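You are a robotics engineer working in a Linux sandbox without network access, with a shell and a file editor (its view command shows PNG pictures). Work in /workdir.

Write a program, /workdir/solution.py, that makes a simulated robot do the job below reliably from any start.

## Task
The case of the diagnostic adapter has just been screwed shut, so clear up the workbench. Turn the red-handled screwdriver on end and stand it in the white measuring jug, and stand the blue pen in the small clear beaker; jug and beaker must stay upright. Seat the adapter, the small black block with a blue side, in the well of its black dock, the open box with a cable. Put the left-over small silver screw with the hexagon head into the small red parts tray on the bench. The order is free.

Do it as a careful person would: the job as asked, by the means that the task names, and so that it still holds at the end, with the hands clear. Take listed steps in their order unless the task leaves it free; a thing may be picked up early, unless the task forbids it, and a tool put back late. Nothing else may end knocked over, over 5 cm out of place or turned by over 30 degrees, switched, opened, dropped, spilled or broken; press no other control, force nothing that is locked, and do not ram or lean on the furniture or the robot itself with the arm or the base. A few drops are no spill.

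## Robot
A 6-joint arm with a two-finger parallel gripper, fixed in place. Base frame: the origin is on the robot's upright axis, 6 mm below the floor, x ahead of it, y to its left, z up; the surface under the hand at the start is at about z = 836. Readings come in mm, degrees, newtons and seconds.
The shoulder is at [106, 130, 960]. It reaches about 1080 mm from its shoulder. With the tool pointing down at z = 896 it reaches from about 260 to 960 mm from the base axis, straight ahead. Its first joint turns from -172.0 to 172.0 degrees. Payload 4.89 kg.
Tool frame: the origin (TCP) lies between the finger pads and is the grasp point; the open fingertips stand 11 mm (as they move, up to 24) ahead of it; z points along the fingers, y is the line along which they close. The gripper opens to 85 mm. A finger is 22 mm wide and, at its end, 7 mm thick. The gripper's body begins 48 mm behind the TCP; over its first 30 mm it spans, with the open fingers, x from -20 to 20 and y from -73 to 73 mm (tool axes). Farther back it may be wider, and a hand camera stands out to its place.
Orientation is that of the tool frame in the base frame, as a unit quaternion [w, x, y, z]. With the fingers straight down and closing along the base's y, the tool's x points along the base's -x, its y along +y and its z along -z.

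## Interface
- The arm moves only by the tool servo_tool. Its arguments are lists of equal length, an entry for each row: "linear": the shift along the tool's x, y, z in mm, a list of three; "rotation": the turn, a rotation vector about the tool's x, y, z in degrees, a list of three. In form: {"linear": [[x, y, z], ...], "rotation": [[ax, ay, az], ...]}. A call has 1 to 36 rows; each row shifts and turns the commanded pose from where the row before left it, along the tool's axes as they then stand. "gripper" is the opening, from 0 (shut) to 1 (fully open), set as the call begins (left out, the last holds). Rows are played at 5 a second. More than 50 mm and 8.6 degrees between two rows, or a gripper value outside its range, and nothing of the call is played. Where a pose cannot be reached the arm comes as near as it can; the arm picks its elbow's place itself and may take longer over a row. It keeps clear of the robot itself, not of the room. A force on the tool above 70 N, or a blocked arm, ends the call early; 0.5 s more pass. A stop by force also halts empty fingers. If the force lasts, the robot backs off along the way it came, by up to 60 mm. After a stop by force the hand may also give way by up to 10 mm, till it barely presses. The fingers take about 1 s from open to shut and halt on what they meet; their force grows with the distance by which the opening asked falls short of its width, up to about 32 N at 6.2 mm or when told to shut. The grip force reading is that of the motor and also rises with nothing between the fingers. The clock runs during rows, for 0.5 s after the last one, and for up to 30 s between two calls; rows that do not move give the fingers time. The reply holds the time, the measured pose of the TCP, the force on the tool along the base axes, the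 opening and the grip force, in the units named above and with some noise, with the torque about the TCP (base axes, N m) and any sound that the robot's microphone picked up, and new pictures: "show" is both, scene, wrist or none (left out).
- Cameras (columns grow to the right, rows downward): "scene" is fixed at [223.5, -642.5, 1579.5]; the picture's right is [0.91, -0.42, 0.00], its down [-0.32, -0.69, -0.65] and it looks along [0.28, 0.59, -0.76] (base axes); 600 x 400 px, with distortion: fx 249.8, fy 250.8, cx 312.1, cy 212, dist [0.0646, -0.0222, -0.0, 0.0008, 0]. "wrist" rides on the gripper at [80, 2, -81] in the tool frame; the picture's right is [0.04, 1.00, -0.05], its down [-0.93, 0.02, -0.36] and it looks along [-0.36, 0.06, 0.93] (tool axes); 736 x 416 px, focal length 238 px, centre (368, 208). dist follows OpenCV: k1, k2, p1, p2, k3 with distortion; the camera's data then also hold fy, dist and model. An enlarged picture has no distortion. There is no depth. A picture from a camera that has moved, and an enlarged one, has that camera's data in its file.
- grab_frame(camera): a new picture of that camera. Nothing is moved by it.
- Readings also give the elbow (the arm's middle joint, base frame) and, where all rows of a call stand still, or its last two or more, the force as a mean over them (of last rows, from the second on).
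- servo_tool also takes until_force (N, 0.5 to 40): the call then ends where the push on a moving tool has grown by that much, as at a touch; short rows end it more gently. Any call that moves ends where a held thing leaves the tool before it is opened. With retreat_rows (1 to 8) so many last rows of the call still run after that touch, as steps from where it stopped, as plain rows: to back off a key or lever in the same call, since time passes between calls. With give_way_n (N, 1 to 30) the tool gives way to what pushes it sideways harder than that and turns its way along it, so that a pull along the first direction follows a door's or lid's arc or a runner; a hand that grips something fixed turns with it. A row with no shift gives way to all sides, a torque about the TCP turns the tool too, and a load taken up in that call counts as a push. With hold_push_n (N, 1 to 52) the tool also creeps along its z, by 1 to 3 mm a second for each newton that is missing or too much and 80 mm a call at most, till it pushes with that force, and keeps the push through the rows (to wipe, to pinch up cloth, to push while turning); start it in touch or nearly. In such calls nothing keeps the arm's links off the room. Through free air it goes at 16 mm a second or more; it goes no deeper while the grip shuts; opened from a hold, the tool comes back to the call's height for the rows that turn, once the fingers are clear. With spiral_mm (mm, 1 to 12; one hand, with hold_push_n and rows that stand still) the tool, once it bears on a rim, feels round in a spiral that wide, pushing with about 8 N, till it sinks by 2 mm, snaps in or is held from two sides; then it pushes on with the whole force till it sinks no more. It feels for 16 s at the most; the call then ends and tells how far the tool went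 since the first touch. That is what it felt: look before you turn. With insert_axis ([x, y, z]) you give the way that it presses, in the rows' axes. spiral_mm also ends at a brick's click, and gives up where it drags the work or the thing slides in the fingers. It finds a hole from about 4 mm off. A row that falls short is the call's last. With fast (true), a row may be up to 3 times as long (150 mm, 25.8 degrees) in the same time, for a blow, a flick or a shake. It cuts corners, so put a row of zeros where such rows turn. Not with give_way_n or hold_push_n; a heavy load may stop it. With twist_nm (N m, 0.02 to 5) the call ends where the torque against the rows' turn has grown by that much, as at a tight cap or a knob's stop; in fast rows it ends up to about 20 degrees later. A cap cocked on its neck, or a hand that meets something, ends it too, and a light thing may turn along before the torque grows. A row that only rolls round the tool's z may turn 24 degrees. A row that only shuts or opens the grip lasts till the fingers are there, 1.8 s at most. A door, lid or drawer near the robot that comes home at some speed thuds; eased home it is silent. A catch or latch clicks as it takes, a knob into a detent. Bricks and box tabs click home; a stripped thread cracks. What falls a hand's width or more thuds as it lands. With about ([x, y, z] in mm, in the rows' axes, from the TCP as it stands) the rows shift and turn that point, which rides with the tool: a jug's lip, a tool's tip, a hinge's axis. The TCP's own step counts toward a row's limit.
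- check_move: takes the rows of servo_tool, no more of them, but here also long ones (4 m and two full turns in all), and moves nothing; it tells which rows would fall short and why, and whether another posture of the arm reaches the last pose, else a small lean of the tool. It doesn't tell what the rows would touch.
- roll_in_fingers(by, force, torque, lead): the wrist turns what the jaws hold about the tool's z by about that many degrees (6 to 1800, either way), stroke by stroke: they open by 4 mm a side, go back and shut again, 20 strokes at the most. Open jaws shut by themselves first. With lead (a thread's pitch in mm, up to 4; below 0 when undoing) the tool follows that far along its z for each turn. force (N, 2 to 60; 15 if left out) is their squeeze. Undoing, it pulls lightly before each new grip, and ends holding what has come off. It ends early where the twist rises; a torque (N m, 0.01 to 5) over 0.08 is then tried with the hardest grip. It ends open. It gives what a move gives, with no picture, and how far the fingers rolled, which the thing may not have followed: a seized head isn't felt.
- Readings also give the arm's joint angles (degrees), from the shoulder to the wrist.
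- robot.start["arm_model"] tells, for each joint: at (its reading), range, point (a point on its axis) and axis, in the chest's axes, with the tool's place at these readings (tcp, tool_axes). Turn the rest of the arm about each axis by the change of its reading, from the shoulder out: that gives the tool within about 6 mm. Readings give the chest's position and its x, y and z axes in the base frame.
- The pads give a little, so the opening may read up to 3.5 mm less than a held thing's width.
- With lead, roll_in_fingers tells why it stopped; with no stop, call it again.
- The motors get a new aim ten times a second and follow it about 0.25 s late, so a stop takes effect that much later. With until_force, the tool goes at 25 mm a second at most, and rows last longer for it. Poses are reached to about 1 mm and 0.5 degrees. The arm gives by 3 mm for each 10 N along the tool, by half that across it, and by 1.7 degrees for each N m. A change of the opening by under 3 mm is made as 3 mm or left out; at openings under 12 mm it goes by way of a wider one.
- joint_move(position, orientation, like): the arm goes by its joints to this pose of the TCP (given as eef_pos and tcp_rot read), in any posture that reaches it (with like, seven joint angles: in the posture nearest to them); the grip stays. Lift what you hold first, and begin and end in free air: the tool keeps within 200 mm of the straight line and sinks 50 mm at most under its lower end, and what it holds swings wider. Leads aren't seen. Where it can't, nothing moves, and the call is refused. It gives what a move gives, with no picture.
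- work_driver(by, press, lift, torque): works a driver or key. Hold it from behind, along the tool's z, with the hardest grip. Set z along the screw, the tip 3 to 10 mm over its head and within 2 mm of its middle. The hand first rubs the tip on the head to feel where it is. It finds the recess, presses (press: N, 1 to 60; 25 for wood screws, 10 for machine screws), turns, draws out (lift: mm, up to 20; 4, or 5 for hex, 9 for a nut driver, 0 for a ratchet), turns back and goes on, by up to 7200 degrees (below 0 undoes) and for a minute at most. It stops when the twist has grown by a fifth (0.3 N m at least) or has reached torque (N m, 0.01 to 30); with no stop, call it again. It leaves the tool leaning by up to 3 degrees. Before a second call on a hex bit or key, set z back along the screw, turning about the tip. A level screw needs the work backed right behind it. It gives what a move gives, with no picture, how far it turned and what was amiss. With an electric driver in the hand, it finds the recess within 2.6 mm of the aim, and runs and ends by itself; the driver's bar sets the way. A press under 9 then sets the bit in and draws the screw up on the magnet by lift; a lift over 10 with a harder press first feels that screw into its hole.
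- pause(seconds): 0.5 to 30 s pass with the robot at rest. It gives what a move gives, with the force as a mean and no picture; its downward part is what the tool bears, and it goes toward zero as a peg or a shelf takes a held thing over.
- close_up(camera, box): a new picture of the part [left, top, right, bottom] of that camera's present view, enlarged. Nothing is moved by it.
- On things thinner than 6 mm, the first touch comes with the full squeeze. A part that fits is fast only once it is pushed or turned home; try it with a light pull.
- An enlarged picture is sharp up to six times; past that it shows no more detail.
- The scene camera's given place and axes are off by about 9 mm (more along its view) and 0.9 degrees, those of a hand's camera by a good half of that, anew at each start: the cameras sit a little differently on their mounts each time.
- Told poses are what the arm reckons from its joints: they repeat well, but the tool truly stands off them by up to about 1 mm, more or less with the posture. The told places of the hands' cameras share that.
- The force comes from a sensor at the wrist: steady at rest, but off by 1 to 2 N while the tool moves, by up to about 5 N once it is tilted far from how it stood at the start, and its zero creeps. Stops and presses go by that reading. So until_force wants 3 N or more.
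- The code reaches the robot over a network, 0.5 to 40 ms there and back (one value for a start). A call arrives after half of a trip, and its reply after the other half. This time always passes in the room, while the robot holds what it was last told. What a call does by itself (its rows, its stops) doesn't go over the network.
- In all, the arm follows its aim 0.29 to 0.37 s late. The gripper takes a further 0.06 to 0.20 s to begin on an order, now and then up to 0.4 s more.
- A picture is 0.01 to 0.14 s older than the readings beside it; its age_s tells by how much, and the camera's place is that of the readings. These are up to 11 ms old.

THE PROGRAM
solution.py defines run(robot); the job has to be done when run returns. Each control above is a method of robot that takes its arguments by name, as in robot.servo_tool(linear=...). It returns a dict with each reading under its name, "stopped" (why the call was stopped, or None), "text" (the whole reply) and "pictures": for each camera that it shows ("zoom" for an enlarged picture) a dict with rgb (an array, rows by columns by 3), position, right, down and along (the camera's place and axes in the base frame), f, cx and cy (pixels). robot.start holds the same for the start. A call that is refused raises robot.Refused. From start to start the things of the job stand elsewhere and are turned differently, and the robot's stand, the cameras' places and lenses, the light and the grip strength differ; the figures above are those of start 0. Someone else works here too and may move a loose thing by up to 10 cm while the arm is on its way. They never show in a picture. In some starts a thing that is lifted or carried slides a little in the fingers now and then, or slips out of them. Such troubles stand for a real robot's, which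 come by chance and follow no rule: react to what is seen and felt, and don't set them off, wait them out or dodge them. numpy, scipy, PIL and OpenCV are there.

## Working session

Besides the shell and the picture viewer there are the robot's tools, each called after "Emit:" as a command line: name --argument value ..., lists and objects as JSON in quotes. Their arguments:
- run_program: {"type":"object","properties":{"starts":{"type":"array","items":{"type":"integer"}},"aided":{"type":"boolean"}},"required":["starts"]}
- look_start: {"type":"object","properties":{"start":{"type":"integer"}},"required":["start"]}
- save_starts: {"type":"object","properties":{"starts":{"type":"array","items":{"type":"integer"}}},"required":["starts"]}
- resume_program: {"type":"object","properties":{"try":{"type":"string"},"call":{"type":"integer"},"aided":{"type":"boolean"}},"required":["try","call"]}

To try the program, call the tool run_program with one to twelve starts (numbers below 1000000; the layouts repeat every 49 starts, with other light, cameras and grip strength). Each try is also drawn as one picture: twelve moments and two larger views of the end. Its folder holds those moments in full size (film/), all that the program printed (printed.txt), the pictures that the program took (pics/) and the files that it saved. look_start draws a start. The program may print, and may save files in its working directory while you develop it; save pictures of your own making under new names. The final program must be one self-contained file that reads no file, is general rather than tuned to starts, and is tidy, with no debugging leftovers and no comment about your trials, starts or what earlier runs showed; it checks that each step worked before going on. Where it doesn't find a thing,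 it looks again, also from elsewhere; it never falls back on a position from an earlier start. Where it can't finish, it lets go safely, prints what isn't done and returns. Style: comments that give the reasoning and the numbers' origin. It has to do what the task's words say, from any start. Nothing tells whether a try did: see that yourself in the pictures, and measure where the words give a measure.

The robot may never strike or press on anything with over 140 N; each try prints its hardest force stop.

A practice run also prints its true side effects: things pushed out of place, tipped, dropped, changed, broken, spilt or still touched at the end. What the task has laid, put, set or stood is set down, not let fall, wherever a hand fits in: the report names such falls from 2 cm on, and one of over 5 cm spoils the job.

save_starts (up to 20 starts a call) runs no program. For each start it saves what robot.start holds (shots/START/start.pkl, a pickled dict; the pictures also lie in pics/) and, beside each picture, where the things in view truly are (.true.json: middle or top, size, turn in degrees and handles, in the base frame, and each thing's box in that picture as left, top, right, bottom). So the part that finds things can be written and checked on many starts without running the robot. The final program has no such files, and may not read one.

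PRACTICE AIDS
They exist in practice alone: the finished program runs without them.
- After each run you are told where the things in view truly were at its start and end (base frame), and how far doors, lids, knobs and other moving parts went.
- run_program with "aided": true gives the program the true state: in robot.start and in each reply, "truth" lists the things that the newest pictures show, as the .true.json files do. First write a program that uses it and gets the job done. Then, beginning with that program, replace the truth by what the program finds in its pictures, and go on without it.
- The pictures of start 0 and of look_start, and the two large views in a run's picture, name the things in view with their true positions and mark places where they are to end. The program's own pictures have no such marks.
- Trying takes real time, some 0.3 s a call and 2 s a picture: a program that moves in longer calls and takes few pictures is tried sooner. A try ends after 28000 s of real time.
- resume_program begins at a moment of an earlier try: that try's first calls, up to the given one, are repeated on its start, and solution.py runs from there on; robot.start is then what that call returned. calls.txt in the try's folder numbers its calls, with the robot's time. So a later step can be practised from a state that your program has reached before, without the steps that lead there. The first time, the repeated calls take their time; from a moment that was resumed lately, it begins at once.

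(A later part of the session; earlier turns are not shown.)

```bash
cd /workdir; ls; ls src dev runs | head -100
```

```text
dev
pics
runs
shots
solution.py
src
start0
dev:
base0.py
benchframe.py
benchframes.json
cal0.py
col.py
collect.py
geo.py
mont.py
ortho0.py
reach.py
summ.py
t1.py
t2.py
t3.py
t4.py
tile.py
util.py

runs:
003_start0
004_start1
004_start2
005_start33
006_start12
006_start13
006_start15
006_start2
006_start20
006_start23
006_start29
006_start3
006_start32
006_start7

src:
10_geometry.py
20_kinematics.py
30_views.py
40_things.py
50_arm.py
```

```bash
cd /workdir; cat src/10_geometry.py src/20_kinematics.py
```

```text
import itertools
from dataclasses import dataclass

import cv2
import numpy as np
from scipy.optimize import least_squares
from scipy.sparse.csgraph import dijkstra
from scipy.spatial.transform import Rotation


class Setback(Exception):
    """A step did not work out; the caller looks again and tries anew."""


# --------------------------------------------------------------------------- geometry
# Poses are 4 x 4 matrices in mm; most helpers also take whole stacks of them.

def pose(axes=np.eye(3), origin=np.zeros(3)):
    axes, origin = np.asarray(axes, float), np.asarray(origin, float)
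    out = np.zeros(np.broadcast_shapes(axes.shape[:-2], origin.shape[:-1]) + (4, 4))
    out[..., :3, :3], out[..., :3, 3], out[..., 3, 3] = axes, origin, 1
    return out


def vector(x, y, z):
    return np.stack(np.broadcast_arrays(x, y, z), -1).astype(float)


def shift(x=0, y=0, z=0):
    return pose(origin=vector(x, y, z))


def turn(axis, degrees):
    """Rotation about the x, y or z axis."""
    angle = np.radians(degrees)
    i, j = {"x": (1, 2), "y": (2, 0), "z": (0, 1)}[axis]
    out = pose(origin=np.zeros(np.shape(angle) + (3,)))
    out[..., i, i] = out[..., j, j] = np.cos(angle)
    out[..., j, i], out[..., i, j] = np.sin(angle), -np.sin(angle)
    return out


def nudge(six):
    """The pose for a rotation vector in degrees and a shift in mm."""
    return pose(Rotation.from_rotvec(six[:3], degrees=True).as_matrix(), six[3:])


def inverse(frame):
    back = np.swapaxes(frame[..., :3, :3], -1, -2)
    return pose(back, -(back @ frame[..., :3, 3:])[..., 0])


def apply(frame, points):
    """Points (n x 3) given in a frame, or in each of a stack of frames, as seen from outside."""
    return np.asarray(points, float) @ np.swapaxes(frame[..., :3, :3], -1, -2) + frame[..., None, :3, 3]


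def step_between(first, second):
    """Shift (mm) and rotation vector (degrees) that lead from one pose to the other, in the first's axes."""
    step = inverse(first) @ second
    return step[..., :3, 3], Rotation.from_matrix(step[..., :3, :3]).as_rotvec(degrees=True)


def length(vectors):
    return np.linalg.norm(vectors, axis=-1)


def unit(vectors):
    return vectors / length(vectors)[..., None]


def wrapped(degrees):
    return (degrees + 180) % 360 - 180


def ramp(value, zero, one):
    """0 at `zero`, 1 at `one`, linear between and flat beyond."""
    return np.clip((value - zero) / (one - zero), 0, 1)


def combinations(*choices):
    """One flat array for each list of choices, together running through all their combinations."""
    return [grid.ravel() for grid in np.meshgrid(*choices, indexing="ij")]


def distance_to_segment(points, start, end):
    along = end - start
    share = np.clip(((points - start) * along).sum(-1) / (along * along).sum(-1), 0, 1)
    return length(points - start - share[..., None] * along)


# --------------------------------------------------------------------------- the arm's shape

FULL_GAP = 85.0
PAD_HALF_WIDTH = 11.0


def fingertip(gap):
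    """How far the fingertips stand ahead of the TCP. They swing on 57.5 mm links: 11 mm open, 24 mm shut."""
    return np.sqrt(57.5 ** 2 - (gap / 2 - 5.5) ** 2) - 33.2


def hand_spheres(gap, camera):
    """Spheres (x, y, z, radius) round the hand in the tool frame; sizes from the data sheet and pictures of it."""
    tip, inner = fingertip(gap), gap / 2
    spheres = []
    for x, side in itertools.product((-7, 7), (-1, 1)):
        spheres += [(x, side * (inner + 4), tip - back, 5) for back in (4, 13, 22, 31)]
        spheres += [(x, side * (inner + 10), tip - 44, 12), (x, side * (inner + 24), tip - 53, 12),
                    (x, side * 57, -74, 17)]
    spheres += [(0, -14, -92, 33), (0, 14, -92, 33), (-46, 0, -103, 22), (-46, 0, -125, 22), (55, 0, -110, 15),
                (*(camera[:3, 3] - 14 * camera[:3, 2]), 25), (0, 0, -125, 42), (0, 0, -155, 42)]
    return np.array(spheres, float)


def hand_outline(gap):
    """Convex pieces (corner points, tool frame) of the parts of the hand that its own camera sees."""
    tip, inner = fingertip(gap), gap / 2
    profiles = [(11, [(inner, tip), (inner + 8, tip), (inner + 14, tip - 38), (inner, tip - 38)]),
                (20, [(inner, tip - 38), (inner + 32, tip - 44), (72, -80), (30, -90), (5, -76)]),
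                (38, [(0, -70), (30, -70), (42, -90), (0, -90)]), (20, [(0, -62), (25, -62), (0, -90)])]
    return [np.array([(x, side * y, z) for x in (-half, half) for y, z in profile], float)
            for half, profile in profiles for side in (-1, 1)]


class Kinematics:
    """Closed-form kinematics of the arm in the posture it starts in: elbow up, wrist not flipped."""

    # The listed third joint is a rigid stand-in.
    REAL = [0, 1, 3, 4, 5, 6]
    # The post on the robot's stand behind the arm: foot, top and radius.
    MAST = (np.array([-88.0, -156, 700]), np.array([-88.0, -156, 1800]), 35)

    def __init__(self, start):
        model = start["arm_model"]
        points = np.array(model["point"], float)[self.REAL]
        axes = np.array(model["axis"], float)[self.REAL]
        self.root = points[0] + np.round(start["chest position"])
        self.upper_arm = length(np.cross(points[2] - points[1], axes[1]))
        self.forearm = length(np.cross(points[3] - points[2], axes[1]))
        self.sideways = (points[5] - points[0]) @ axes[1]
        self.wrist = length(np.cross(points[5] - points[4], axes[5]))
        self.tool = (model["tcp"] - points[4]) @ axes[5]
        # Stay 4 degrees off the stops, and away from the stretched elbow and the folded wrist,
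        # where small steps of the tool take large ones of the joints.
        self.limits = np.array(model["range"], float)[self.REAL] + [4, -4]
        self.limits[2, 0], self.limits[4] = 10, (20, 155)

    def frames(self, joints):
        """Frames at the shoulder, the elbow, the first wrist joint, the wrist's middle and the TCP."""
        q = np.moveaxis(joints, -1, 0)
        shoulder = pose(origin=self.root) @ turn("z", q[0])
        elbow = shoulder @ turn("y", q[1]) @ shift(z=self.upper_arm)
        wrist = elbow @ turn("y", q[2]) @ shift(z=self.forearm) @ turn("y", -q[3])
        middle = wrist @ shift(self.wrist, self.sideways)
        tool = middle @ turn("x", 90 - q[4]) @ turn("y", 180) @ turn("z", q[5]) @ shift(z=self.tool)
        return shoulder, elbow, wrist, middle, tool

    def tool_pose(self, joints):
        return self.frames(joints)[-1]

    def joints_for(self, tool):
        """Joint angles for tool poses, and whether they lie within the limits."""
        along = tool[..., :3, 2]
        x, y, z = np.moveaxis(tool[..., :3, 3] - self.tool * along - self.root, -1, 0)
        out = np.sqrt(np.maximum(x * x + y * y - self.sideways ** 2, 0))
        swing = np.arctan2(y, x) - np.arctan2(self.sideways, out)
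        pitch = np.arctan2(along[..., 0] * np.cos(swing) + along[..., 1] * np.sin(swing), -along[..., 2])
        roll = np.arcsin(np.clip(along[..., 0] * np.sin(swing) - along[..., 1] * np.cos(swing), -1, 1))
        out, z = out - self.wrist * np.cos(pitch), z - self.wrist * np.sin(pitch)
        a, b = self.upper_arm, self.forearm
        bend = np.arccos(np.clip((out * out + z * z - a * a - b * b) / (2 * a * b), -1, 1))
        lean = np.arctan2(out, z) - np.arctan2(b * np.sin(bend), a + b * np.cos(bend))
        joints = np.degrees(np.stack([swing, lean, bend, lean + bend + pitch, np.pi / 2 + roll, 0 * roll], -1))
        rest = inverse(self.tool_pose(joints)) @ tool
        joints[..., 5] = np.degrees(np.arctan2(rest[..., 1, 0], rest[..., 0, 0]))
        within = ((joints >= self.limits[:, 0]) & (joints <= self.limits[:, 1])).all(-1)
        return joints, within & (out > 60)

    def links(self, joints):
        """Capsules (start, end, radius) round the arm's castings, from the base out to the tool flange."""
        shoulder, elbow, wrist, middle, tool = self.frames(joints)

        def at(frame, *point):
            return apply(frame, [point])

        side = self.sideways
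        return [(at(shoulder, 0, 0, -170), at(shoulder, 0, 0, 15), 70),
                (at(shoulder, 0, side, 0), at(elbow, 0, side, 0), 62),
                (at(elbow, 0, side + 10, 0), at(elbow, 0, 15, 0), 62),
                (at(elbow, 0, 7, 0), at(wrist, 0, 7, 0), 43),
                (at(wrist, 0, -17, 0), at(wrist, 0, side, 0), 44),
                (at(wrist, -20, side, 0), at(middle, 0, 0, 0), 44),
                (at(tool, 0, 0, -self.tool - 20), at(tool, 0, 0, -180), 44)]
```

```bash
cd /workdir; cat src/30_views.py
```

```text
# --------------------------------------------------------------------------- pictures

# How far the hand's camera is said to sit off its told pose: degrees about, and mm along, its axes.
MOUNT_ERROR = np.array([0.5, 0.5, 0.5, 5, 5, 5])


class View:
    """A picture with its camera's pose, and its colours judged against the wood of the bench."""

    def __init__(self, picture, mount=np.eye(4), hidden=()):
        """mount corrects the camera's told pose; hidden lists convex pieces (base frame) that block the view."""
        self.rgb = picture["rgb"]
        self.told = pose(np.column_stack([picture[k] for k in ("right", "down", "along")]), picture["position"])
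        self.pose = self.told @ mount
        self.focal = np.array([picture["f"], picture.get("fy", picture["f"])], float)
        # The camera counts from the picture's corner, arrays from the first pixel's middle.
        self.centre = np.array([picture["cx"], picture["cy"]]) - 0.5
        self.radial = np.array(picture.get("dist", (0, 0)), float)[:2]
        self.size = np.array(self.rgb.shape[1::-1])
        self.open = np.ones(self.rgb.shape[:2], np.float32)
        for piece in hidden:
            self.hide(piece)
        self._judge_colours()

    @property
    def eye(self):
        return self.pose[:3, 3]

    def project(self, points):
        local = (points - self.eye) @ self.pose[:3, :3]
        flat = local[..., :2] / np.maximum(local[..., 2:], 1)
        square = np.minimum((flat * flat).sum(-1, keepdims=True), 3)
        return self.centre + self.focal * flat * (1 + self.radial[0] * square + self.radial[1] * square ** 2)

    def bearings(self, pixels):
        """Unit rays through pixels, in the camera's own axes."""
        flat = bent = (pixels - self.centre) / self.focal
        for _ in range(5):
            square = (flat * flat).sum(-1, keepdims=True)
            flat = bent / (1 + self.radial[0] * square + self.radial[1] * square ** 2)
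        return unit(vector(flat[..., 0], flat[..., 1], 1))

    def on_level(self, pixels, height):
        """Where the rays through pixels meet a level plane."""
        rays = self.bearings(pixels) @ self.pose[:3, :3].T
        return self.eye + rays * (height - self.eye[2]) / np.minimum(rays[..., 2:], -1e-3)

    def outline(self, piece):
        return cv2.convexHull(np.clip(self.project(piece), -2e4, 2e4).round().astype(np.int32))

    def hide(self, piece, margin=4):
        """Leave out what a convex piece covers, with a margin in mm for errors in its place."""
        grown = piece[:, None] + margin * np.vstack([np.eye(3), -np.eye(3)])
        cv2.fillConvexPoly(self.open, self.outline(grown.reshape(-1, 3)), 0)

    def _judge_colours(self):
        """Make a map from 0 to 1 for each kind of colour.

        Exposure and white balance change with each picture. In logarithms they are mere offsets,
        so all is measured from the wood, which fills much of every view. On these scales red
        plastic lies at redness 0.65 and more; warmth is 1 for wood, 0 for grey and near -1 for
        blue; lightness is about 1.2 for paper and -0.7 for black plastic, or 0 where it shines.
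        """
        smooth = cv2.GaussianBlur(self.rgb.astype(np.float32), (0, 0), 0.7) + 6
        r, g, b = cv2.split(np.log(smooth))
        redness, warmth, lightness = r - g, r - b, np.log(cv2.cvtColor(smooth, cv2.COLOR_RGB2GRAY))
        wood = (self.open > 0) & (abs(redness - 0.5) < 0.33) & (abs(g - b - 0.48) < 0.38) & (lightness > 3.5)
        if wood.sum() < 200:
            self.open[:], wood = 0, ~wood
        self.redness = redness - np.median(redness[wood])
        self.warmth = warmth / max(np.median(warmth[wood]), 0.3)
        self.lightness = lightness - np.median(lightness[wood])
        red, plain = ramp(self.redness, 0.22, 0.52), ramp(self.warmth, 0.7, 0.3)
        dark = np.maximum(plain * ramp(self.lightness, 0.45, 0.05), ramp(self.lightness, -0.8, -1.2) * (1 - red))
        self.tones = {"red": red, "blue": ramp(self.warmth, 0.0, -0.5), "plain": plain, "dark": dark,
                      "black": ramp(self.lightness, -0.4, -0.9) * dark,
                      "pale": plain * ramp(self.lightness, -0.35, 0.05),
                      "milky": ramp(self.warmth, 0.85, 0.35) * ramp(self.lightness, -0.35, 0.05),
                      "tan": (1 - plain) * ramp(self.lightness - self.redness, 0.35, 0.7),
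                      "wood": 1 - np.maximum.reduce([red, plain, dark])}


def sample(image, pixels):
    """An image's values at (rows x columns x 2) pixel positions; 0 outside it."""
    return cv2.remap(image, pixels.astype(np.float32), None, cv2.INTER_LINEAR)


def landmarks(view):
    """Rays to a picture's SIFT points, and their descriptors."""
    finder = cv2.SIFT_create(nfeatures=1500, contrastThreshold=0.02, enable_precise_upscale=True)
    spots, looks = finder.detectAndCompute(cv2.cvtColor(view.rgb, cv2.COLOR_RGB2GRAY), view.open.astype(np.uint8))
    if len(spots) < 2:
        raise Setback("a picture shows nothing to go by")
    return view.bearings(np.array([spot.pt for spot in spots])), np.sqrt(looks / looks.sum(1, keepdims=True))


def calibrate(views, rough_height):
    """Find how the hand's camera truly sits, and the bench's height, from several of its pictures.

    Two rays to the same landmark have to meet. The mount that makes them meet best is the true
    one, and the level on which most of them then meet is the bench's top.
    """
    marks = [landmarks(view) for view in views]
    pairs = [(i, j, marks[i][0][best.queryIdx], marks[j][0][best.trainIdx])
             for i, j in itertools.combinations(range(len(views)), 2)
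             for best, second in cv2.BFMatcher().knnMatch(marks[i][1], marks[j][1], k=2)
             if best.distance < 0.8 * second.distance]
    if len(pairs) < 100:
        raise Setback("too few landmarks to calibrate the hand's camera")
    first, second, first_rays, second_rays = map(np.array, zip(*pairs))
    told = np.array([view.told for view in views])

    def meet(error):
        """By how many pixels the rays miss each other, where they meet, and whether that can be trusted."""
        cameras = told @ nudge(error)
        a = (cameras[first, :3, :3] @ first_rays[..., None])[..., 0]
        b = (cameras[second, :3, :3] @ second_rays[..., None])[..., 0]
        base, across = cameras[second, :3, 3] - cameras[first, :3, 3], np.cross(a, b)
        sine = length(across) + 1e-9
        far_a, far_b = ((np.cross(base, ray) * across).sum(1) / sine ** 2 for ray in (b, a))
        miss = (base * across).sum(1) / sine / (np.hypot(far_a, far_b) + 1) * views[0].focal[0]
        sound = (np.minimum(far_a, far_b) > 200) & (np.maximum(far_a, far_b) < 1600) & (sine > 0.15)
        return miss, cameras[first, :3, 3] + a * far_a[:, None], sound

    error = np.zeros(6)
    # The told pose is good to some 10 pixels; SIFT places a point to about 0.3.
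    for gate, loss in ((12, "soft_l1"), (2, "cauchy")):
        miss, _, sound = meet(error)
        kept = sound & (abs(miss) < gate)
        error = least_squares(lambda e: np.r_[meet(e)[0][kept], 0.3 * e / MOUNT_ERROR], error,
                              loss=loss, f_scale=0.3).x
    miss, points, sound = meet(error)
    heights = points[sound & (abs(miss) < 0.6), 2]
    levels = rough_height + np.arange(-40, 40, 0.25)
    votes = np.exp(-0.5 * ((heights[:, None] - levels) / 1.5) ** 2).sum(0)
    return nudge(error), levels[votes.argmax()]


class Plan:
    """A level grid of square cells onto which pictures are projected; rows run along its frame's x."""

    def __init__(self, frame, low, high, cell):
        self.frame, self.low, self.cell = frame, np.array(low, float), cell
        x, y = np.meshgrid(*(np.arange(a, b, cell) for a, b in zip(low, high)), indexing="ij")
        self.shape = x.shape
        self.points = apply(frame, vector(x, y, 0))

    def cells(self, points):
        """Column and row of base-frame points."""
        local = (points - self.frame[:3, 3]) @ self.frame[:3, :2]
        return ((local - self.low) / self.cell)[..., ::-1]

    def place(self, cells):
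        """Base-frame points of (column, row) positions."""
        local = np.asarray(cells, float)[..., ::-1] * self.cell + self.low
        return local @ self.frame[:3, :2].T + self.frame[:3, 3]

    def layers(self, views, tone, height=0):
        """For each view: a tone at this height above the cells, and whether the view shows that point."""
        pixels = [view.project(self.points + [0, 0, height]) for view in views]
        return (np.array([sample(view.tones[tone], at) for view, at in zip(views, pixels)]),
                np.array([sample(view.open, at) > 0.99 for view, at in zip(views, pixels)]))

    def mean(self, views, tone, height=0):
        values, shown = self.layers(views, tone, height)
        return (values * shown).sum(0) / np.maximum(shown.sum(0), 1).astype(np.float32)

    def footprint(self, pieces, margin=0):
        mask = np.zeros(self.shape, np.uint8)
        for piece in pieces:
            cv2.fillConvexPoly(mask, cv2.convexHull(self.cells(piece).round().astype(np.int32)), 1)
        return cv2.dilate(mask, disc(margin / self.cell)) > 0


def disc(radius):
    return cv2.getStructuringElement(cv2.MORPH_ELLIPSE, (2 * round(radius) + 1,) * 2)


def blobs(mask):
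    """The (column, row) positions in each connected patch of a mask, largest first."""
    count, labels, boxes, _ = cv2.connectedComponentsWithStats(mask.astype(np.uint8))
    patches = [np.argwhere(labels[y:y + h, x:x + w] == k)[:, ::-1] + (x, y)
               for k, (x, y, w, h, _) in zip(range(count), boxes) if k]
    return sorted((patch.astype(np.float32) for patch in patches), key=len, reverse=True)


def find_bench(views, height):
    """The bench's frame (origin at its front right corner, x toward the wall) and its depth and length."""
    plan = Plan(shift(z=height), (-700, -1600), (1800, 1600), 4)
    wood = cv2.morphologyEx((plan.mean(views, "wood") > 0.6).astype(np.uint8), cv2.MORPH_OPEN, disc(4))
    rims, _ = cv2.findContours(wood, cv2.RETR_EXTERNAL, cv2.CHAIN_APPROX_NONE)
    if not rims:
        raise Setback("no bench in sight")
    rim = max(rims, key=cv2.contourArea)[:, 0]
    shown = cv2.erode(plan.layers(views, "wood")[1].any(0).astype(np.uint8), disc(3))
    edges = plan.place(rim[shown[rim[:, 1], rim[:, 0]] > 0])

    def straightness(frame):
        """Seen straight across the bench, the points of its long edges pile up at two distances."""
        return (np.histogram(edges @ frame[:3, 0], np.arange(-2500, 2500, 5))[0] ** 2).sum()

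    frame = max(turn("z", np.arange(-80, 80, 0.2)), key=straightness)
    top = cv2.drawContours(np.zeros_like(wood), [rim], 0, 1, cv2.FILLED)
    low, high = np.percentile(plan.points[top > 0] @ frame[:3, :2], (0.3, 99.7), axis=0)
    return frame @ shift(*low, height), high - low
```

```bash
cd /workdir; cat src/40_things.py src/50_arm.py
```

```text
# --------------------------------------------------------------------------- the things

def block(size, rounding=0, middle=(0, 0, 0)):
    """Corner points of a box with rounded edges."""
    corners = np.array(list(itertools.product((-1, 1), repeat=3)))
    bulges = unit(np.array(list(itertools.product((0, 1), repeat=3))[1:], float)) if rounding else np.zeros((1, 3))
    return (corners[:, None] * (np.array(size) / 2 - rounding + rounding * bulges)).reshape(-1, 3) + middle


def turned_part(*profile, sides=24):
    """Points of a body that is round about z, from (z, radius) pairs."""
    angles = np.arange(sides) * 2 * np.pi / sides
    return np.vstack([vector(radius * np.cos(angles), radius * np.sin(angles), z) for z, radius in profile])


def rod_part(*profile):
    """The same, round about x."""
    return turned_part(*profile, sides=12)[:, ::-1]


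@dataclass(eq=False)
class Kind:
    """A thing's shape: convex parts (tone, points) about its middle, x along it and z up as it rests.

    The first part is the one searched for. A part with no tone is only something to keep clear of.
    """
    name: str
    parts: list
    symmetry: int  # it looks the same after so many degrees; 0 if it is round

    @property
    def pieces(self):
        return [points for _, points in self.parts]

    @property
    def points(self):
        return np.vstack(self.pieces)

    @property
    def rest(self):
        """The height of its middle above what it rests on."""
        return -self.points[:, 2].min()


# Sizes in mm, as measured on the things. Rods have their point at +x.
SCREWDRIVER = Kind("screwdriver", [("red", rod_part((-100, 6.5), (-91, 12), (-38, 12), (-4, 11))),
                                   ("pale", rod_part((0, 3), (100, 3)))], 360)
PEN = Kind("pen", [("blue", rod_part((-69, 4.5), (53, 4.5), (69, 0.8)))], 360)
SCREW = Kind("screw", [("pale", rod_part((-17.5, 4), (17.5, 4))), ("pale", rod_part((-17.5, 6.5), (-12, 6.5)))], 360)
ADAPTER = Kind("adapter", [("dark", block((80, 46, 50), 7))], 180)
DOCK = Kind("dock", [("dark", np.vstack([block((112, 78, 32)), block((120, 85, 9), 3, (0, 0, -11.5))]))], 180)
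TRAY = Kind("tray", [("red", (turned_part((-15, 12), (15, 18), sides=12) + block((164, 94, 0))[::2, None])
                      .reshape(-1, 3))], 180)
JUG = Kind("jug", [("plain", turned_part((-62.5, 41), (62.5, 47))), (None, block((46, 14, 90), 0, (67, 0, 5)))], 0)
BEAKER = Kind("beaker", [("milky", turned_part((-37.5, 25), (37.5, 29)))], 0)
COMPUTER = Kind("computer", [("black", block((200, 115, 320)))], 180)
BOTTLE = Kind("pump bottle", [("pale", block((75, 60, 140), 12, (0, 0, -28))),
                              (None, turned_part((42, 36), (98, 42)))], 180)
STAMP = Kind("stamp", [("tan", turned_part((14, 8), (20, 13), (26, 14), (32, 13), (39, 6))),
                       (None, turned_part((-39, 31), (-12, 31)))], 0)

# The floors of jug, beaker and tray lie at most this far above the bench; the well's lies at 9.
VESSEL_FLOOR, WELL_FLOOR = 7.0, 9.0
WELL = np.array([88.0, 54.0])

# Small motions (rotation vector, shift) of a thing on the bench, in the base axes,
# and of a thing between the pads, in the tool's.
ON_BENCH = np.eye(6)[[3, 4, 2]]
BETWEEN_PADS = np.eye(6)[[3, 5, 1]]


def outline_points(view, piece, count):
    """Points spread evenly round the outline of a convex piece, and the outward normals there in the picture."""
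    pixels = view.project(piece)
    ring = cv2.convexHull(pixels.astype(np.float32), returnPoints=False)[:, 0]
    after = np.roll(ring, -1)
    spans = length(piece[after] - piece[ring])
    marks = (np.arange(count) + 0.5) / count * spans.sum()
    edge = np.searchsorted(np.cumsum(spans), marks)
    share = (1 + (marks - np.cumsum(spans)[edge]) / spans[edge])[:, None]
    along = unit(pixels[after[edge]] - pixels[ring[edge]] + 1e-9)
    return piece[ring[edge]] * (1 - share) + piece[after[edge]] * share, along[:, ::-1] * (1, -1)


def crossings(kind, place, views, offsets):
    """Run across a thing's expected outlines, at offsets in mm outward.

    Gives for each view and part: the view, the outline's points and normals where it is in
    sight, the pixels to a mm there, the tones met, and how many points there are in all.
    """
    for view, (tone, points) in itertools.product(views, kind.parts):
        piece = apply(place, points)
        if tone is None or ((piece - view.eye) @ view.pose[:3, 2]).min() < 10:
            continue
        count = 90 if points is kind.parts[0][1] else 40
        rim, normals = outline_points(view, piece, count)
        scale = view.focal[0] / ((rim - view.eye) @ view.pose[:3, 2])
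        pixels = view.project(rim)[:, None] + (normals * scale[:, None])[:, None] * offsets[:, None]
        shown = sample(view.open, pixels).min(1) > 0.99
        if shown.any():
            yield view, rim[shown], normals[shown], scale[shown], sample(view.tones[tone], pixels[shown]), count


def agreement(kind, place, views):
    """From 0 to 1: how much of the outline has the thing's tone inside and not outside.

    Where the background has that tone as well, nothing can be told; that earns a little.
    """
    earned, share = [], 0
    for *_, tones, count in crossings(kind, place, views, np.array([-4, -3, -2, 3, 4.5])):
        inside, outside = tones[:, :3].max(1), tones[:, 3:].min(1)
        earned.append(inside * (1 - 0.7 * outside))
        share += len(tones) / count
    return float(np.concatenate(earned).mean() * ramp(share, 0.1, 0.4)) if earned else 0.0


def fit(kind, place, views, motions=ON_BENCH, axes=np.eye(3), reaches=(10, 7, 5, 3, 3, 2), stiffness=0.05):
    """Move a thing's pose by the allowed motions (given in `axes`) till its outline lies on the edges seen."""
    def moved(amounts):
        pivot = pose(axes, place[:3, 3])
        return pivot @ nudge(amounts @ motions) @ inverse(pivot)

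    for reach in reaches:
        offsets = np.linspace(-1.5 * reach, 1.5 * reach, 37)
        trials = [moved(amounts) for amounts in 0.1 * np.eye(len(motions))]
        rows = []
        for view, rim, normals, scale, tones, _ in crossings(kind, place, views, offsets):
            # The edge is where the tone drops most from the 6 samples inside to the 6 outside.
            sums = np.cumsum(np.pad(tones, ((0, 0), (1, 0))), 1)
            drops = (sums[:, 6:-7] - sums[:, :-13] - sums[:, 13:] + sums[:, 7:-6]) / 6
            drops *= 1 - 0.15 * (offsets[6:-6] / reach) ** 2
            pixels = view.project(rim)
            slopes = [((view.project(apply(trial, rim)) - pixels) * normals).sum(1) / scale / 0.1 for trial in trials]
            rows.append(np.column_stack([*slopes, offsets[6:-6][drops.argmax(1)], ramp(drops.max(1), 0.08, 0.5)]))
        if not rows:
            break
        rows = np.vstack(rows)
        slopes, misses, strengths = rows[:, :-2], rows[:, -2], rows[:, -1]
        amounts = np.zeros(len(motions))
        for _ in range(4):
            weights = strengths / (1 + ((misses - slopes @ amounts) / (0.4 * reach)) ** 2)
            amounts = np.linalg.solve(slopes.T * weights @ slopes + stiffness * np.eye(len(motions)),
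                                      slopes.T * weights @ misses)
        place = moved(amounts) @ place
    return place


def likely_places(kind, views, plan, count):
    """The poses on a plan where a patch of the thing's tone has the footprint of its first part."""
    tone, points = kind.parts[0]
    low, high = points.min(0), points.max(0)
    # Only on the footprint do the views show the tone both near the part's foot and near its top.
    shares = (0.5,) if high[2] - low[2] < 28 else (0.15, 0.5, 0.85)
    solid = np.min([plan.mean(views, tone, kind.rest + low[2] + share * (high[2] - low[2])) for share in shares], 0)
    middle = (low + high) / 2 * (1, 1, 0)
    half = plan.cell * (np.ceil((length(high - low) / 2 + 12) / plan.cell) + 0.01)
    stencil = Plan(np.eye(4), (-half, -half), (half, half), plan.cell)
    # Step by the angle at which the ends move by half the part's width.
    headings = np.arange(0, 180, min(15, 57 * (high - low)[1] / (high - low)[0]) if kind.symmetry else 180)
    best, best_heading = np.full(plan.shape, -1, np.float32), np.zeros(plan.shape)
    for heading in headings:
        piece = [apply(turn("z", heading), points - middle)]
        inner = stencil.footprint(piece)
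        ring = stencil.footprint(piece, 10) & ~inner
        match = cv2.filter2D(solid, -1, inner / inner.sum() - 0.8 * ring / ring.sum())
        best_heading[match > best], best = heading, np.maximum(best, match)
    for _ in range(count):
        _, match, _, cell = cv2.minMaxLoc(best)
        if match < 0.12:
            return
        cv2.circle(best, cell, round(0.5 * (high - low)[0] / plan.cell), -1, cv2.FILLED)
        for flip in (0, 180) if kind.symmetry == 360 else (0,):
            yield (pose(plan.frame[:3, :3], plan.place(cell)) @ turn("z", best_heading[cell[::-1]] + flip)
                   @ shift(*-middle[:2], kind.rest))


def find_screw(views, plan):
    """The screw mirrors the wood, so it has no true outline: take the lone silver streak of its length."""
    silver = plan.mean(views, "pale", SCREW.rest)
    grey = np.maximum(plan.mean(views, "plain", SCREW.rest), plan.mean(views, "dark", SCREW.rest))
    # A sheen on the wood is grey too, but wide and faint.
    grey -= np.minimum(cv2.morphologyEx(grey, cv2.MORPH_OPEN, disc(10 / plan.cell)), 0.6)
    best = 0.0, None
    for patch in blobs(cv2.morphologyEx((grey > 0.3).astype(np.uint8), cv2.MORPH_CLOSE, disc(2 / plan.cell))):
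        if not 60 < len(patch) * plan.cell ** 2 < 700:
            continue
        points = plan.place(patch)
        along = np.linalg.svd(points - points.mean(0), full_matrices=False)[2][0]
        axes = turn("z", np.degrees(np.arctan2(along[1], along[0])))
        local = apply(inverse(axes), points)
        low, high = local.min(0), local.max(0)
        long, wide, _ = high - low + plan.cell
        bright = np.percentile(silver[patch[:, 1].astype(int), patch[:, 0].astype(int)], 75)
        score = ramp(abs(long - 35), 16, 5) * ramp(wide, 23, 16) * ramp(long / wide, 1.3, 1.9) * ramp(bright, 0, 0.7)
        if score > best[0]:
            # The head makes its end the heavier one.
            flip = 180 if local[:, 0].mean() > (low[0] + high[0]) / 2 else 0
            best = float(score), (axes @ shift((low[0] + high[0]) / 2, local[:, 1].mean(), low[2] + SCREW.rest)
                                  @ turn("z", flip))
    return best


def with_handle_found(place, views):
    """The jug's pose, turned so that x points to where the views show its handle."""
    poses = place @ turn("z", np.arange(0, 360, 5))
    handles = apply(poses, [(60, 0, 42), (72, 0, 42), (83, 0, 35), (82, 0, 20), (80, 0, 0), (76, 0, -20)])
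    seen, total = np.zeros(len(poses)), np.full(len(poses), 2.0)
    for view in views:
        beside = cv2.fillConvexPoly(view.open.copy(), view.outline(apply(place, JUG.pieces[0] * (1.06, 1.06, 1))), 0)
        shown = sample(beside, view.project(handles))
        seen += (shown * sample(view.tones["pale"], view.project(handles))).sum(1)
        total += shown.sum(1)
    return poses[np.argmax((seen + 1) / total)]


def find(kind, views, plan):
    """The agreement and pose of the best match for a thing on a plan."""
    if kind is SCREW:
        return find_screw(views, plan)
    places = [fit(kind, place, views) for place in likely_places(kind, views, plan, 4)]
    score, place = max([(agreement(kind, place, views), place) for place in places] + [(0.0, None)],
                       key=lambda match: match[0])
    return score, with_handle_found(place, views) if kind is JUG and place is not None else place


# --------------------------------------------------------------------------- moving

class Arm:
    """The robot's controls, by absolute poses. It keeps the latest readings."""

    ROWS_PER_CALL = 36
    # Just under the controller's 50 mm and 8.6 degrees for a row.
    ROW_MM, ROW_DEGREES = 46.0, 8.0
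    # The arm lags by up to 0.37 s and a picture by 0.14 s more; two still rows let both catch up.
    SETTLE = 2

    def __init__(self, robot):
        self.robot, self.reading = robot, robot.start
        self.kinematics = Kinematics(robot.start)
        self.mount = np.eye(4)
        self.told_camera = inverse(self.pose) @ View(robot.start["pictures"]["wrist"]).told

    @property
    def pose(self):
        w, x, y, z = self.reading["tcp_rot"]
        return pose(Rotation.from_quat([x, y, z, w]).as_matrix(), self.reading["eef_pos"])

    @property
    def joints(self):
        return np.array(self.reading["joint angles"], float)[Kinematics.REAL]

    @property
    def gap(self):
        return float(np.clip(self.reading["finger_gap"], 0, FULL_GAP))

    @property
    def camera(self):
        """The hand's camera in the tool frame."""
        return self.told_camera @ self.mount

    def follow(self, poses, pace=1.0, gap=None, settle=SETTLE, **options):
        """Go through poses in straight lines at a share of the top speed. Tell why it stopped early, if it did."""
        rows, here = [], self.pose
        for target in poses:
            move, swing = step_between(here, target)
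            count = max(1, int(np.ceil(max(length(move) / self.ROW_MM, length(swing) / self.ROW_DEGREES) / pace)))
            for k in range(count):
                turned = Rotation.from_rotvec(swing * k / count, degrees=True)
                rows.append([*turned.inv().apply(move / count), *(swing / count)])
            here = target
        rows = np.array(rows + [[0.0] * 6] * settle)
        if gap is not None:
            options["gripper"] = float(np.clip(gap / FULL_GAP, 0, 1))
        for part in np.array_split(rows, -(-len(rows) // self.ROWS_PER_CALL)):
            self.reading = self.robot.servo_tool(linear=part[:, :3].tolist(), rotation=part[:, 3:].tolist(), **options)
            if self.reading["stopped"]:
                return self.reading["stopped"]
            if "out of reach" in self.reading["text"]:
                return "out of reach"
        return None

    def view(self, load=(), around=None):
        """A picture from the hand's camera, enlarged to the points `around`; load: held pieces (tool frame)."""
        if around is None:
            picture = self.robot.grab_frame(camera="wrist")["pictures"]["wrist"]
        else:
            whole = self.robot.start["pictures"]["wrist"]
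            local = apply(inverse(self.pose @ self.camera), around)
            pixels = (whole["cx"], whole["cy"]) + whole["f"] * local[:, :2] / np.maximum(local[:, 2:], 1)
            picture = self.close_up("wrist", pixels)
        return View(picture, self.mount, [apply(self.pose, piece) for piece in [*hand_outline(self.gap), *load]])

    def close_up(self, camera, pixels):
        """The enlarged picture of the box round some pixels; at least 60 wide, as more zoom adds no detail."""
        size = np.array(self.robot.start["pictures"][camera]["rgb"].shape[1::-1])
        low = np.clip(pixels.min(0), 0, size - 60)
        high = np.clip(pixels.max(0), low + 60, size)
        return self.robot.close_up(camera=camera, box=[int(v) for v in (*low, *high)])["pictures"]["zoom"]
```

```bash
cd /workdir; cat dev/util.py dev/tile.py dev/collect.py dev/t2.py dev/t4.py; cat dev/reach.py | head -80; ls dev/build.sh
```

```text
import pickle,json,os,glob,cv2,numpy as np
def load_start(s):
    d=pickle.load(open(f'/workdir/shots/{s}/start.pkl','rb')); T={}
    for c in('wrist','scene'):
        for t in json.load(open(f'/workdir/shots/{s}/pics/000_{c}.true.json'))['things']: T[t['name']]=t
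    return d,T
def load_pic(f):
    P=json.load(open(f[:-4]+'.json'))
    for k in('position','right','down','along','dist'):
        if k in P: P[k]=np.array(P[k],float)
    P['rgb']=cv2.imread(f)[:,:,::-1].copy(); return P
def proj(P,X):
    v=X-P['position']; z=v@P['along']; x=v@P['right']/z; y=v@P['down']/z
    if 'dist' in P:
        k1,k2,p1,p2,k3=P['dist']; r2=np.minimum(x*x+y*y,3); g=1+k1*r2+k2*r2*r2
        x,y=x*g+2*p1*x*y+p2*(r2+2*x*x),y*g+p1*(r2+2*y*y)+2*p2*x*y
    u=P['cx']+P['f']*x; w=P['cy']+P.get('fy',P['f'])*y
    return np.where(z>0,u,-1e4),np.where(z>0,w,-1e4)
def tile(ims,n):
    ims=list(ims)
    H=max(i.shape[0] for i in ims);W=max(i.shape[1] for i in ims)
    ims=[cv2.copyMakeBorder(i,0,H-i.shape[0],0,W-i.shape[1],0) for i in ims]
    while len(ims)%n: ims.append(ims[0]*0)
    return np.vstack([np.hstack(ims[i:i+n]) for i in range(0,len(ims),n)])
import sys,cv2,numpy as np,os
out=sys.argv[1]; n=int(sys.argv[2]); sc=float(sys.argv[3]); ims=[]
for f in sys.argv[4:]:
    im=cv2.imread(f); im=cv2.resize(im,None,fx=sc,fy=sc,interpolation=cv2.INTER_AREA)
    if os.environ.get('G'): im=(255*(im/255.)**float(os.environ['G'])).astype(np.uint8)
    cv2.putText(im,os.path.basename(f)[:-4],(3,14),0,0.5,(0,255,255),1); ims.append(im)
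H=max(i.shape[0] for i in ims);W=max(i.shape[1] for i in ims)
ims=[cv2.copyMakeBorder(i,0,H-i.shape[0],0,W-i.shape[1],0) for i in ims]
while len(ims)%n: ims.append(ims[0]*0)
cv2.imwrite(out,np.vstack([np.hstack(ims[i:i+n]) for i in range(0,len(ims),n)]))
import pickle
def run(robot):
    arm=Arm(robot); K=arm.kinematics; log=[robot.start]
    hid=[apply(arm.pose,p) for p in hand_outline(arm.gap)]
    views=[View(robot.start['pictures']['wrist'],hidden=hid)]
    def goto(az,r,z,yaw,tilt):
        T=shift(60,0,z)@turn('z',az)@shift(x=r)@turn('z',yaw)@turn('y',180-tilt)
        q,ok=K.joints_for(T); q0=arm.joints
        way=K.tool_pose(np.linspace(q0,q,60)); m,s=step_between(way[:-1],way[1:]); n=int(np.maximum(length(m)/46,length(s)/8).max()*59)+2
        why=arm.follow(K.tool_pose(np.linspace(q0,q,n)[1:]),gap=4)
        v=arm.view(); views.append(v)
        print(ok,why,np.round(q),np.round(step_between(T,arm.pose),1).tolist())
    og=robot.grab_frame
    class R:
        start=robot.start; servo_tool=staticmethod(robot.servo_tool)
        def grab_frame(s,**k):
            r=og(**k); log.append({**arm.reading,**r}); return r
    arm.robot=R()
    def aim(share):
        fr,size=find_bench(views,830); p=apply(fr,[[size[0]*.45,size[1]*share,0]])[0]
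        return np.degrees(np.arctan2(p[1],p[0]-60))
    goto(aim(.5),480,1260,0,15)
    for share,r,z,yaw,tilt in[(.2,600,1250,10,0),(.33,680,1240,60,0),(.52,700,1200,-55,0),(.68,680,1240,30,0),(.8,540,1220,-25,20)]:
        goto(aim(share),r,z,yaw,tilt)
    arm.robot.grab_frame(camera='scene')
    pickle.dump(log,open('log.pkl','wb'))
import sys,time; sys.path.insert(0,'dev'); sys.path.insert(0,'.')
from util import *
exec(''.join(open(f).read() for f in sorted(glob.glob('src/*.py'))))
np.set_printoptions(precision=2,suppress=True,linewidth=200)
def survey_views(run):
    log=pickle.load(open(run+'/log.pkl','rb'))
    class R: start=log[0]
    arm=Arm(R); views=[]
    for l in log:
        if 'wrist' in l['pictures']:
            arm.reading=l
            views.append(View(l['pictures']['wrist'],hidden=[apply(arm.pose,p) for p in hand_outline(arm.gap)]))
    cf=run+'/cal.pkl'
    if not os.path.exists(cf): pickle.dump(calibrate(views,830),open(cf,'wb'))
    arm.mount,z=pickle.load(open(cf,'rb'))
    for v in views: v.pose=v.told@arm.mount
    T={t['name']:t for l in log for t in l['truth']}
    return arm,views,z,T,log
def true_z(T):
    lo=max(T[n]['centre'][2]-.5-h for n,h in H.items());hi=min(T[n]['centre'][2]+.5-h for n,h in H.items()); return (lo+hi)/2
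H={'beaker':37.5,'measuring jug':62.5,'diagnostic adapter':25,'adapter dock':16,'parts tray':15}
if __name__=='__main__':
  ims=[]
  for run in sorted(glob.glob('runs/006*')):
    arm,views,z,T,log=survey_views(run)
    fr,size=find_bench(views,z)
    print(run,z,true_z(T),step_between(np.eye(4),arm.mount),size)
    plan=Plan(fr,(-20,-20),size+20,2)
    m=lambda t,h:plan.mean(views,t,h)
    vals,sh=plan.layers(views,'wood',2); never=1-(vals*sh).max(0)
    ims.append((255*np.dstack([np.maximum(m('blue',4),m('pale',6)),never*.5,np.maximum(m('red',12),m('pale',6))])).astype(np.uint8))
  cv2.imwrite('/tmp/a.png',tile(ims[:8],2))
  cv2.imwrite('/tmp/b.png',cv2.resize(tile([(v.rgb[:,:,::-1]*.75+np.dstack([v.open*0,(1-v.open)*60,v.open*0])).astype(np.uint8) for v in views[:6]],3),None,fx=.7,fy=.7,interpolation=cv2.INTER_AREA))
import sys; sys.path.insert(0,'dev')
from t2 import *
NAMES={'screwdriver':'screwdriver','pen':'pen','screw':'eight millimetre bolt','adapter':'diagnostic adapter','dock':'adapter dock','tray':'parts tray','jug':'measuring jug','beaker':'beaker','computer':'small computer','pump bottle':'sanitiser bottle','stamp':'rubber stamp'}
def true_pose(kind,T):
    t=T.get(NAMES[kind.name])
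    if t is None: return None
    P=shift(*t['centre'])@turn('z',t['yaw'])
    if kind is JUG: P=P@shift(21.5)@turn('z',180)
    if kind is COMPUTER: P=P@turn('z',90)
    return P
def err(kind,P,T):
    Q=true_pose(kind,T)
    if Q is None or P is None: return '?'
    m,s=step_between(Q,P); sym=kind.symmetry or 360
    return '%.0f,%.0f'%tuple(m[:2])+('|%.0f'%((s[2]+sym/2)%sym-sym/2) if kind.symmetry or kind is JUG else '')
if __name__=='__main__':
  for run in sorted(glob.glob(sys.argv[1])):
    arm,views,z,T,log=survey_views(run); t=time.time()
    fr,size=find_bench(views,z)
    plan=Plan(fr,(-30,-10),size+10,2); o=run[-2:]+' %s '%size.round()
    for k in(SCREWDRIVER,PEN,SCREW,ADAPTER,DOCK,TRAY,JUG,BEAKER,COMPUTER,BOTTLE,STAMP):
        sc,P=find(k,views,plan); e=err(k,P,T)
        if k in(COMPUTER,BOTTLE,STAMP) and P is not None: e+='@%.0f,%.0f'%tuple((inverse(fr)@P)[:2,3])
        o+='%s %.2f(%s) '%(k.name[-4:],sc,e)
    print(o,'%.1fs'%(time.time()-t))
import sys; sys.path.insert(0,'dev')
from util import *
exec(open('src/10_geometry.py').read()+open('src/20_kinematics.py').read())
np.set_printoptions(precision=2,suppress=True,linewidth=200)
from base0 import quat_R
log=pickle.load(open('runs/005_start33/log.pkl','rb'))
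K=Kinematics(log[0]); print(vars(K))
for l in log[:8]:
    T=pose(quat_R(l['tcp_rot']),l['eef_pos']); q=np.array(l['joint angles'])[K.REAL]
    print(*step_between(T,K.tool_pose(q)),K.joints_for(T)[0]-q)
# mast
A=np.zeros((3,3));b=np.zeros(3)
for s,u,v in[(0,152,300),(2,62,293)]:
    P=load_start(s)[0]['pictures']['scene']
    x,y=cv2.undistortPoints(np.array([[[u,v]]],float),np.array([[P['f'],0,P['cx']],[0,P['fy'],P['cy']],[0,0,1]]),P['dist'])[0,0]
    d=unit(P['along']+x*P['right']+y*P['down']); print(P['position']+d*(797-P['position'][2])/d[2])
for s in range(40):
    d,T=load_start(s); z=T['pen']['foot_top_z'][0]; o=''
    for n in('adapter dock','diagnostic adapter'):
        t=T[n]; o+=' %s r=%4d'%(n[-6:],np.hypot(t['centre'][0]-60,t['centre'][1]))
        for name,yaws in(('side',(0,180)),('end',(90,270))):
            yaw,tilt=combinations(yaws,np.arange(-70,71,2.))
            G=shift(*t['centre'][:2],z+9+35+35)@turn('z',t['yaw']+yaw)@turn('y',180+tilt)@shift(z=-12)
            ok=K.joints_for(G)[1]; o+=' %s %4s'%(name,abs(tilt[ok]).min() if ok.any() else None)
    if 'side  0.0' not in o[:30] or 'side  0.0' not in o[30:]: print(s,o)ls: cannot access 'dev/build.sh': No such file or directory
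```

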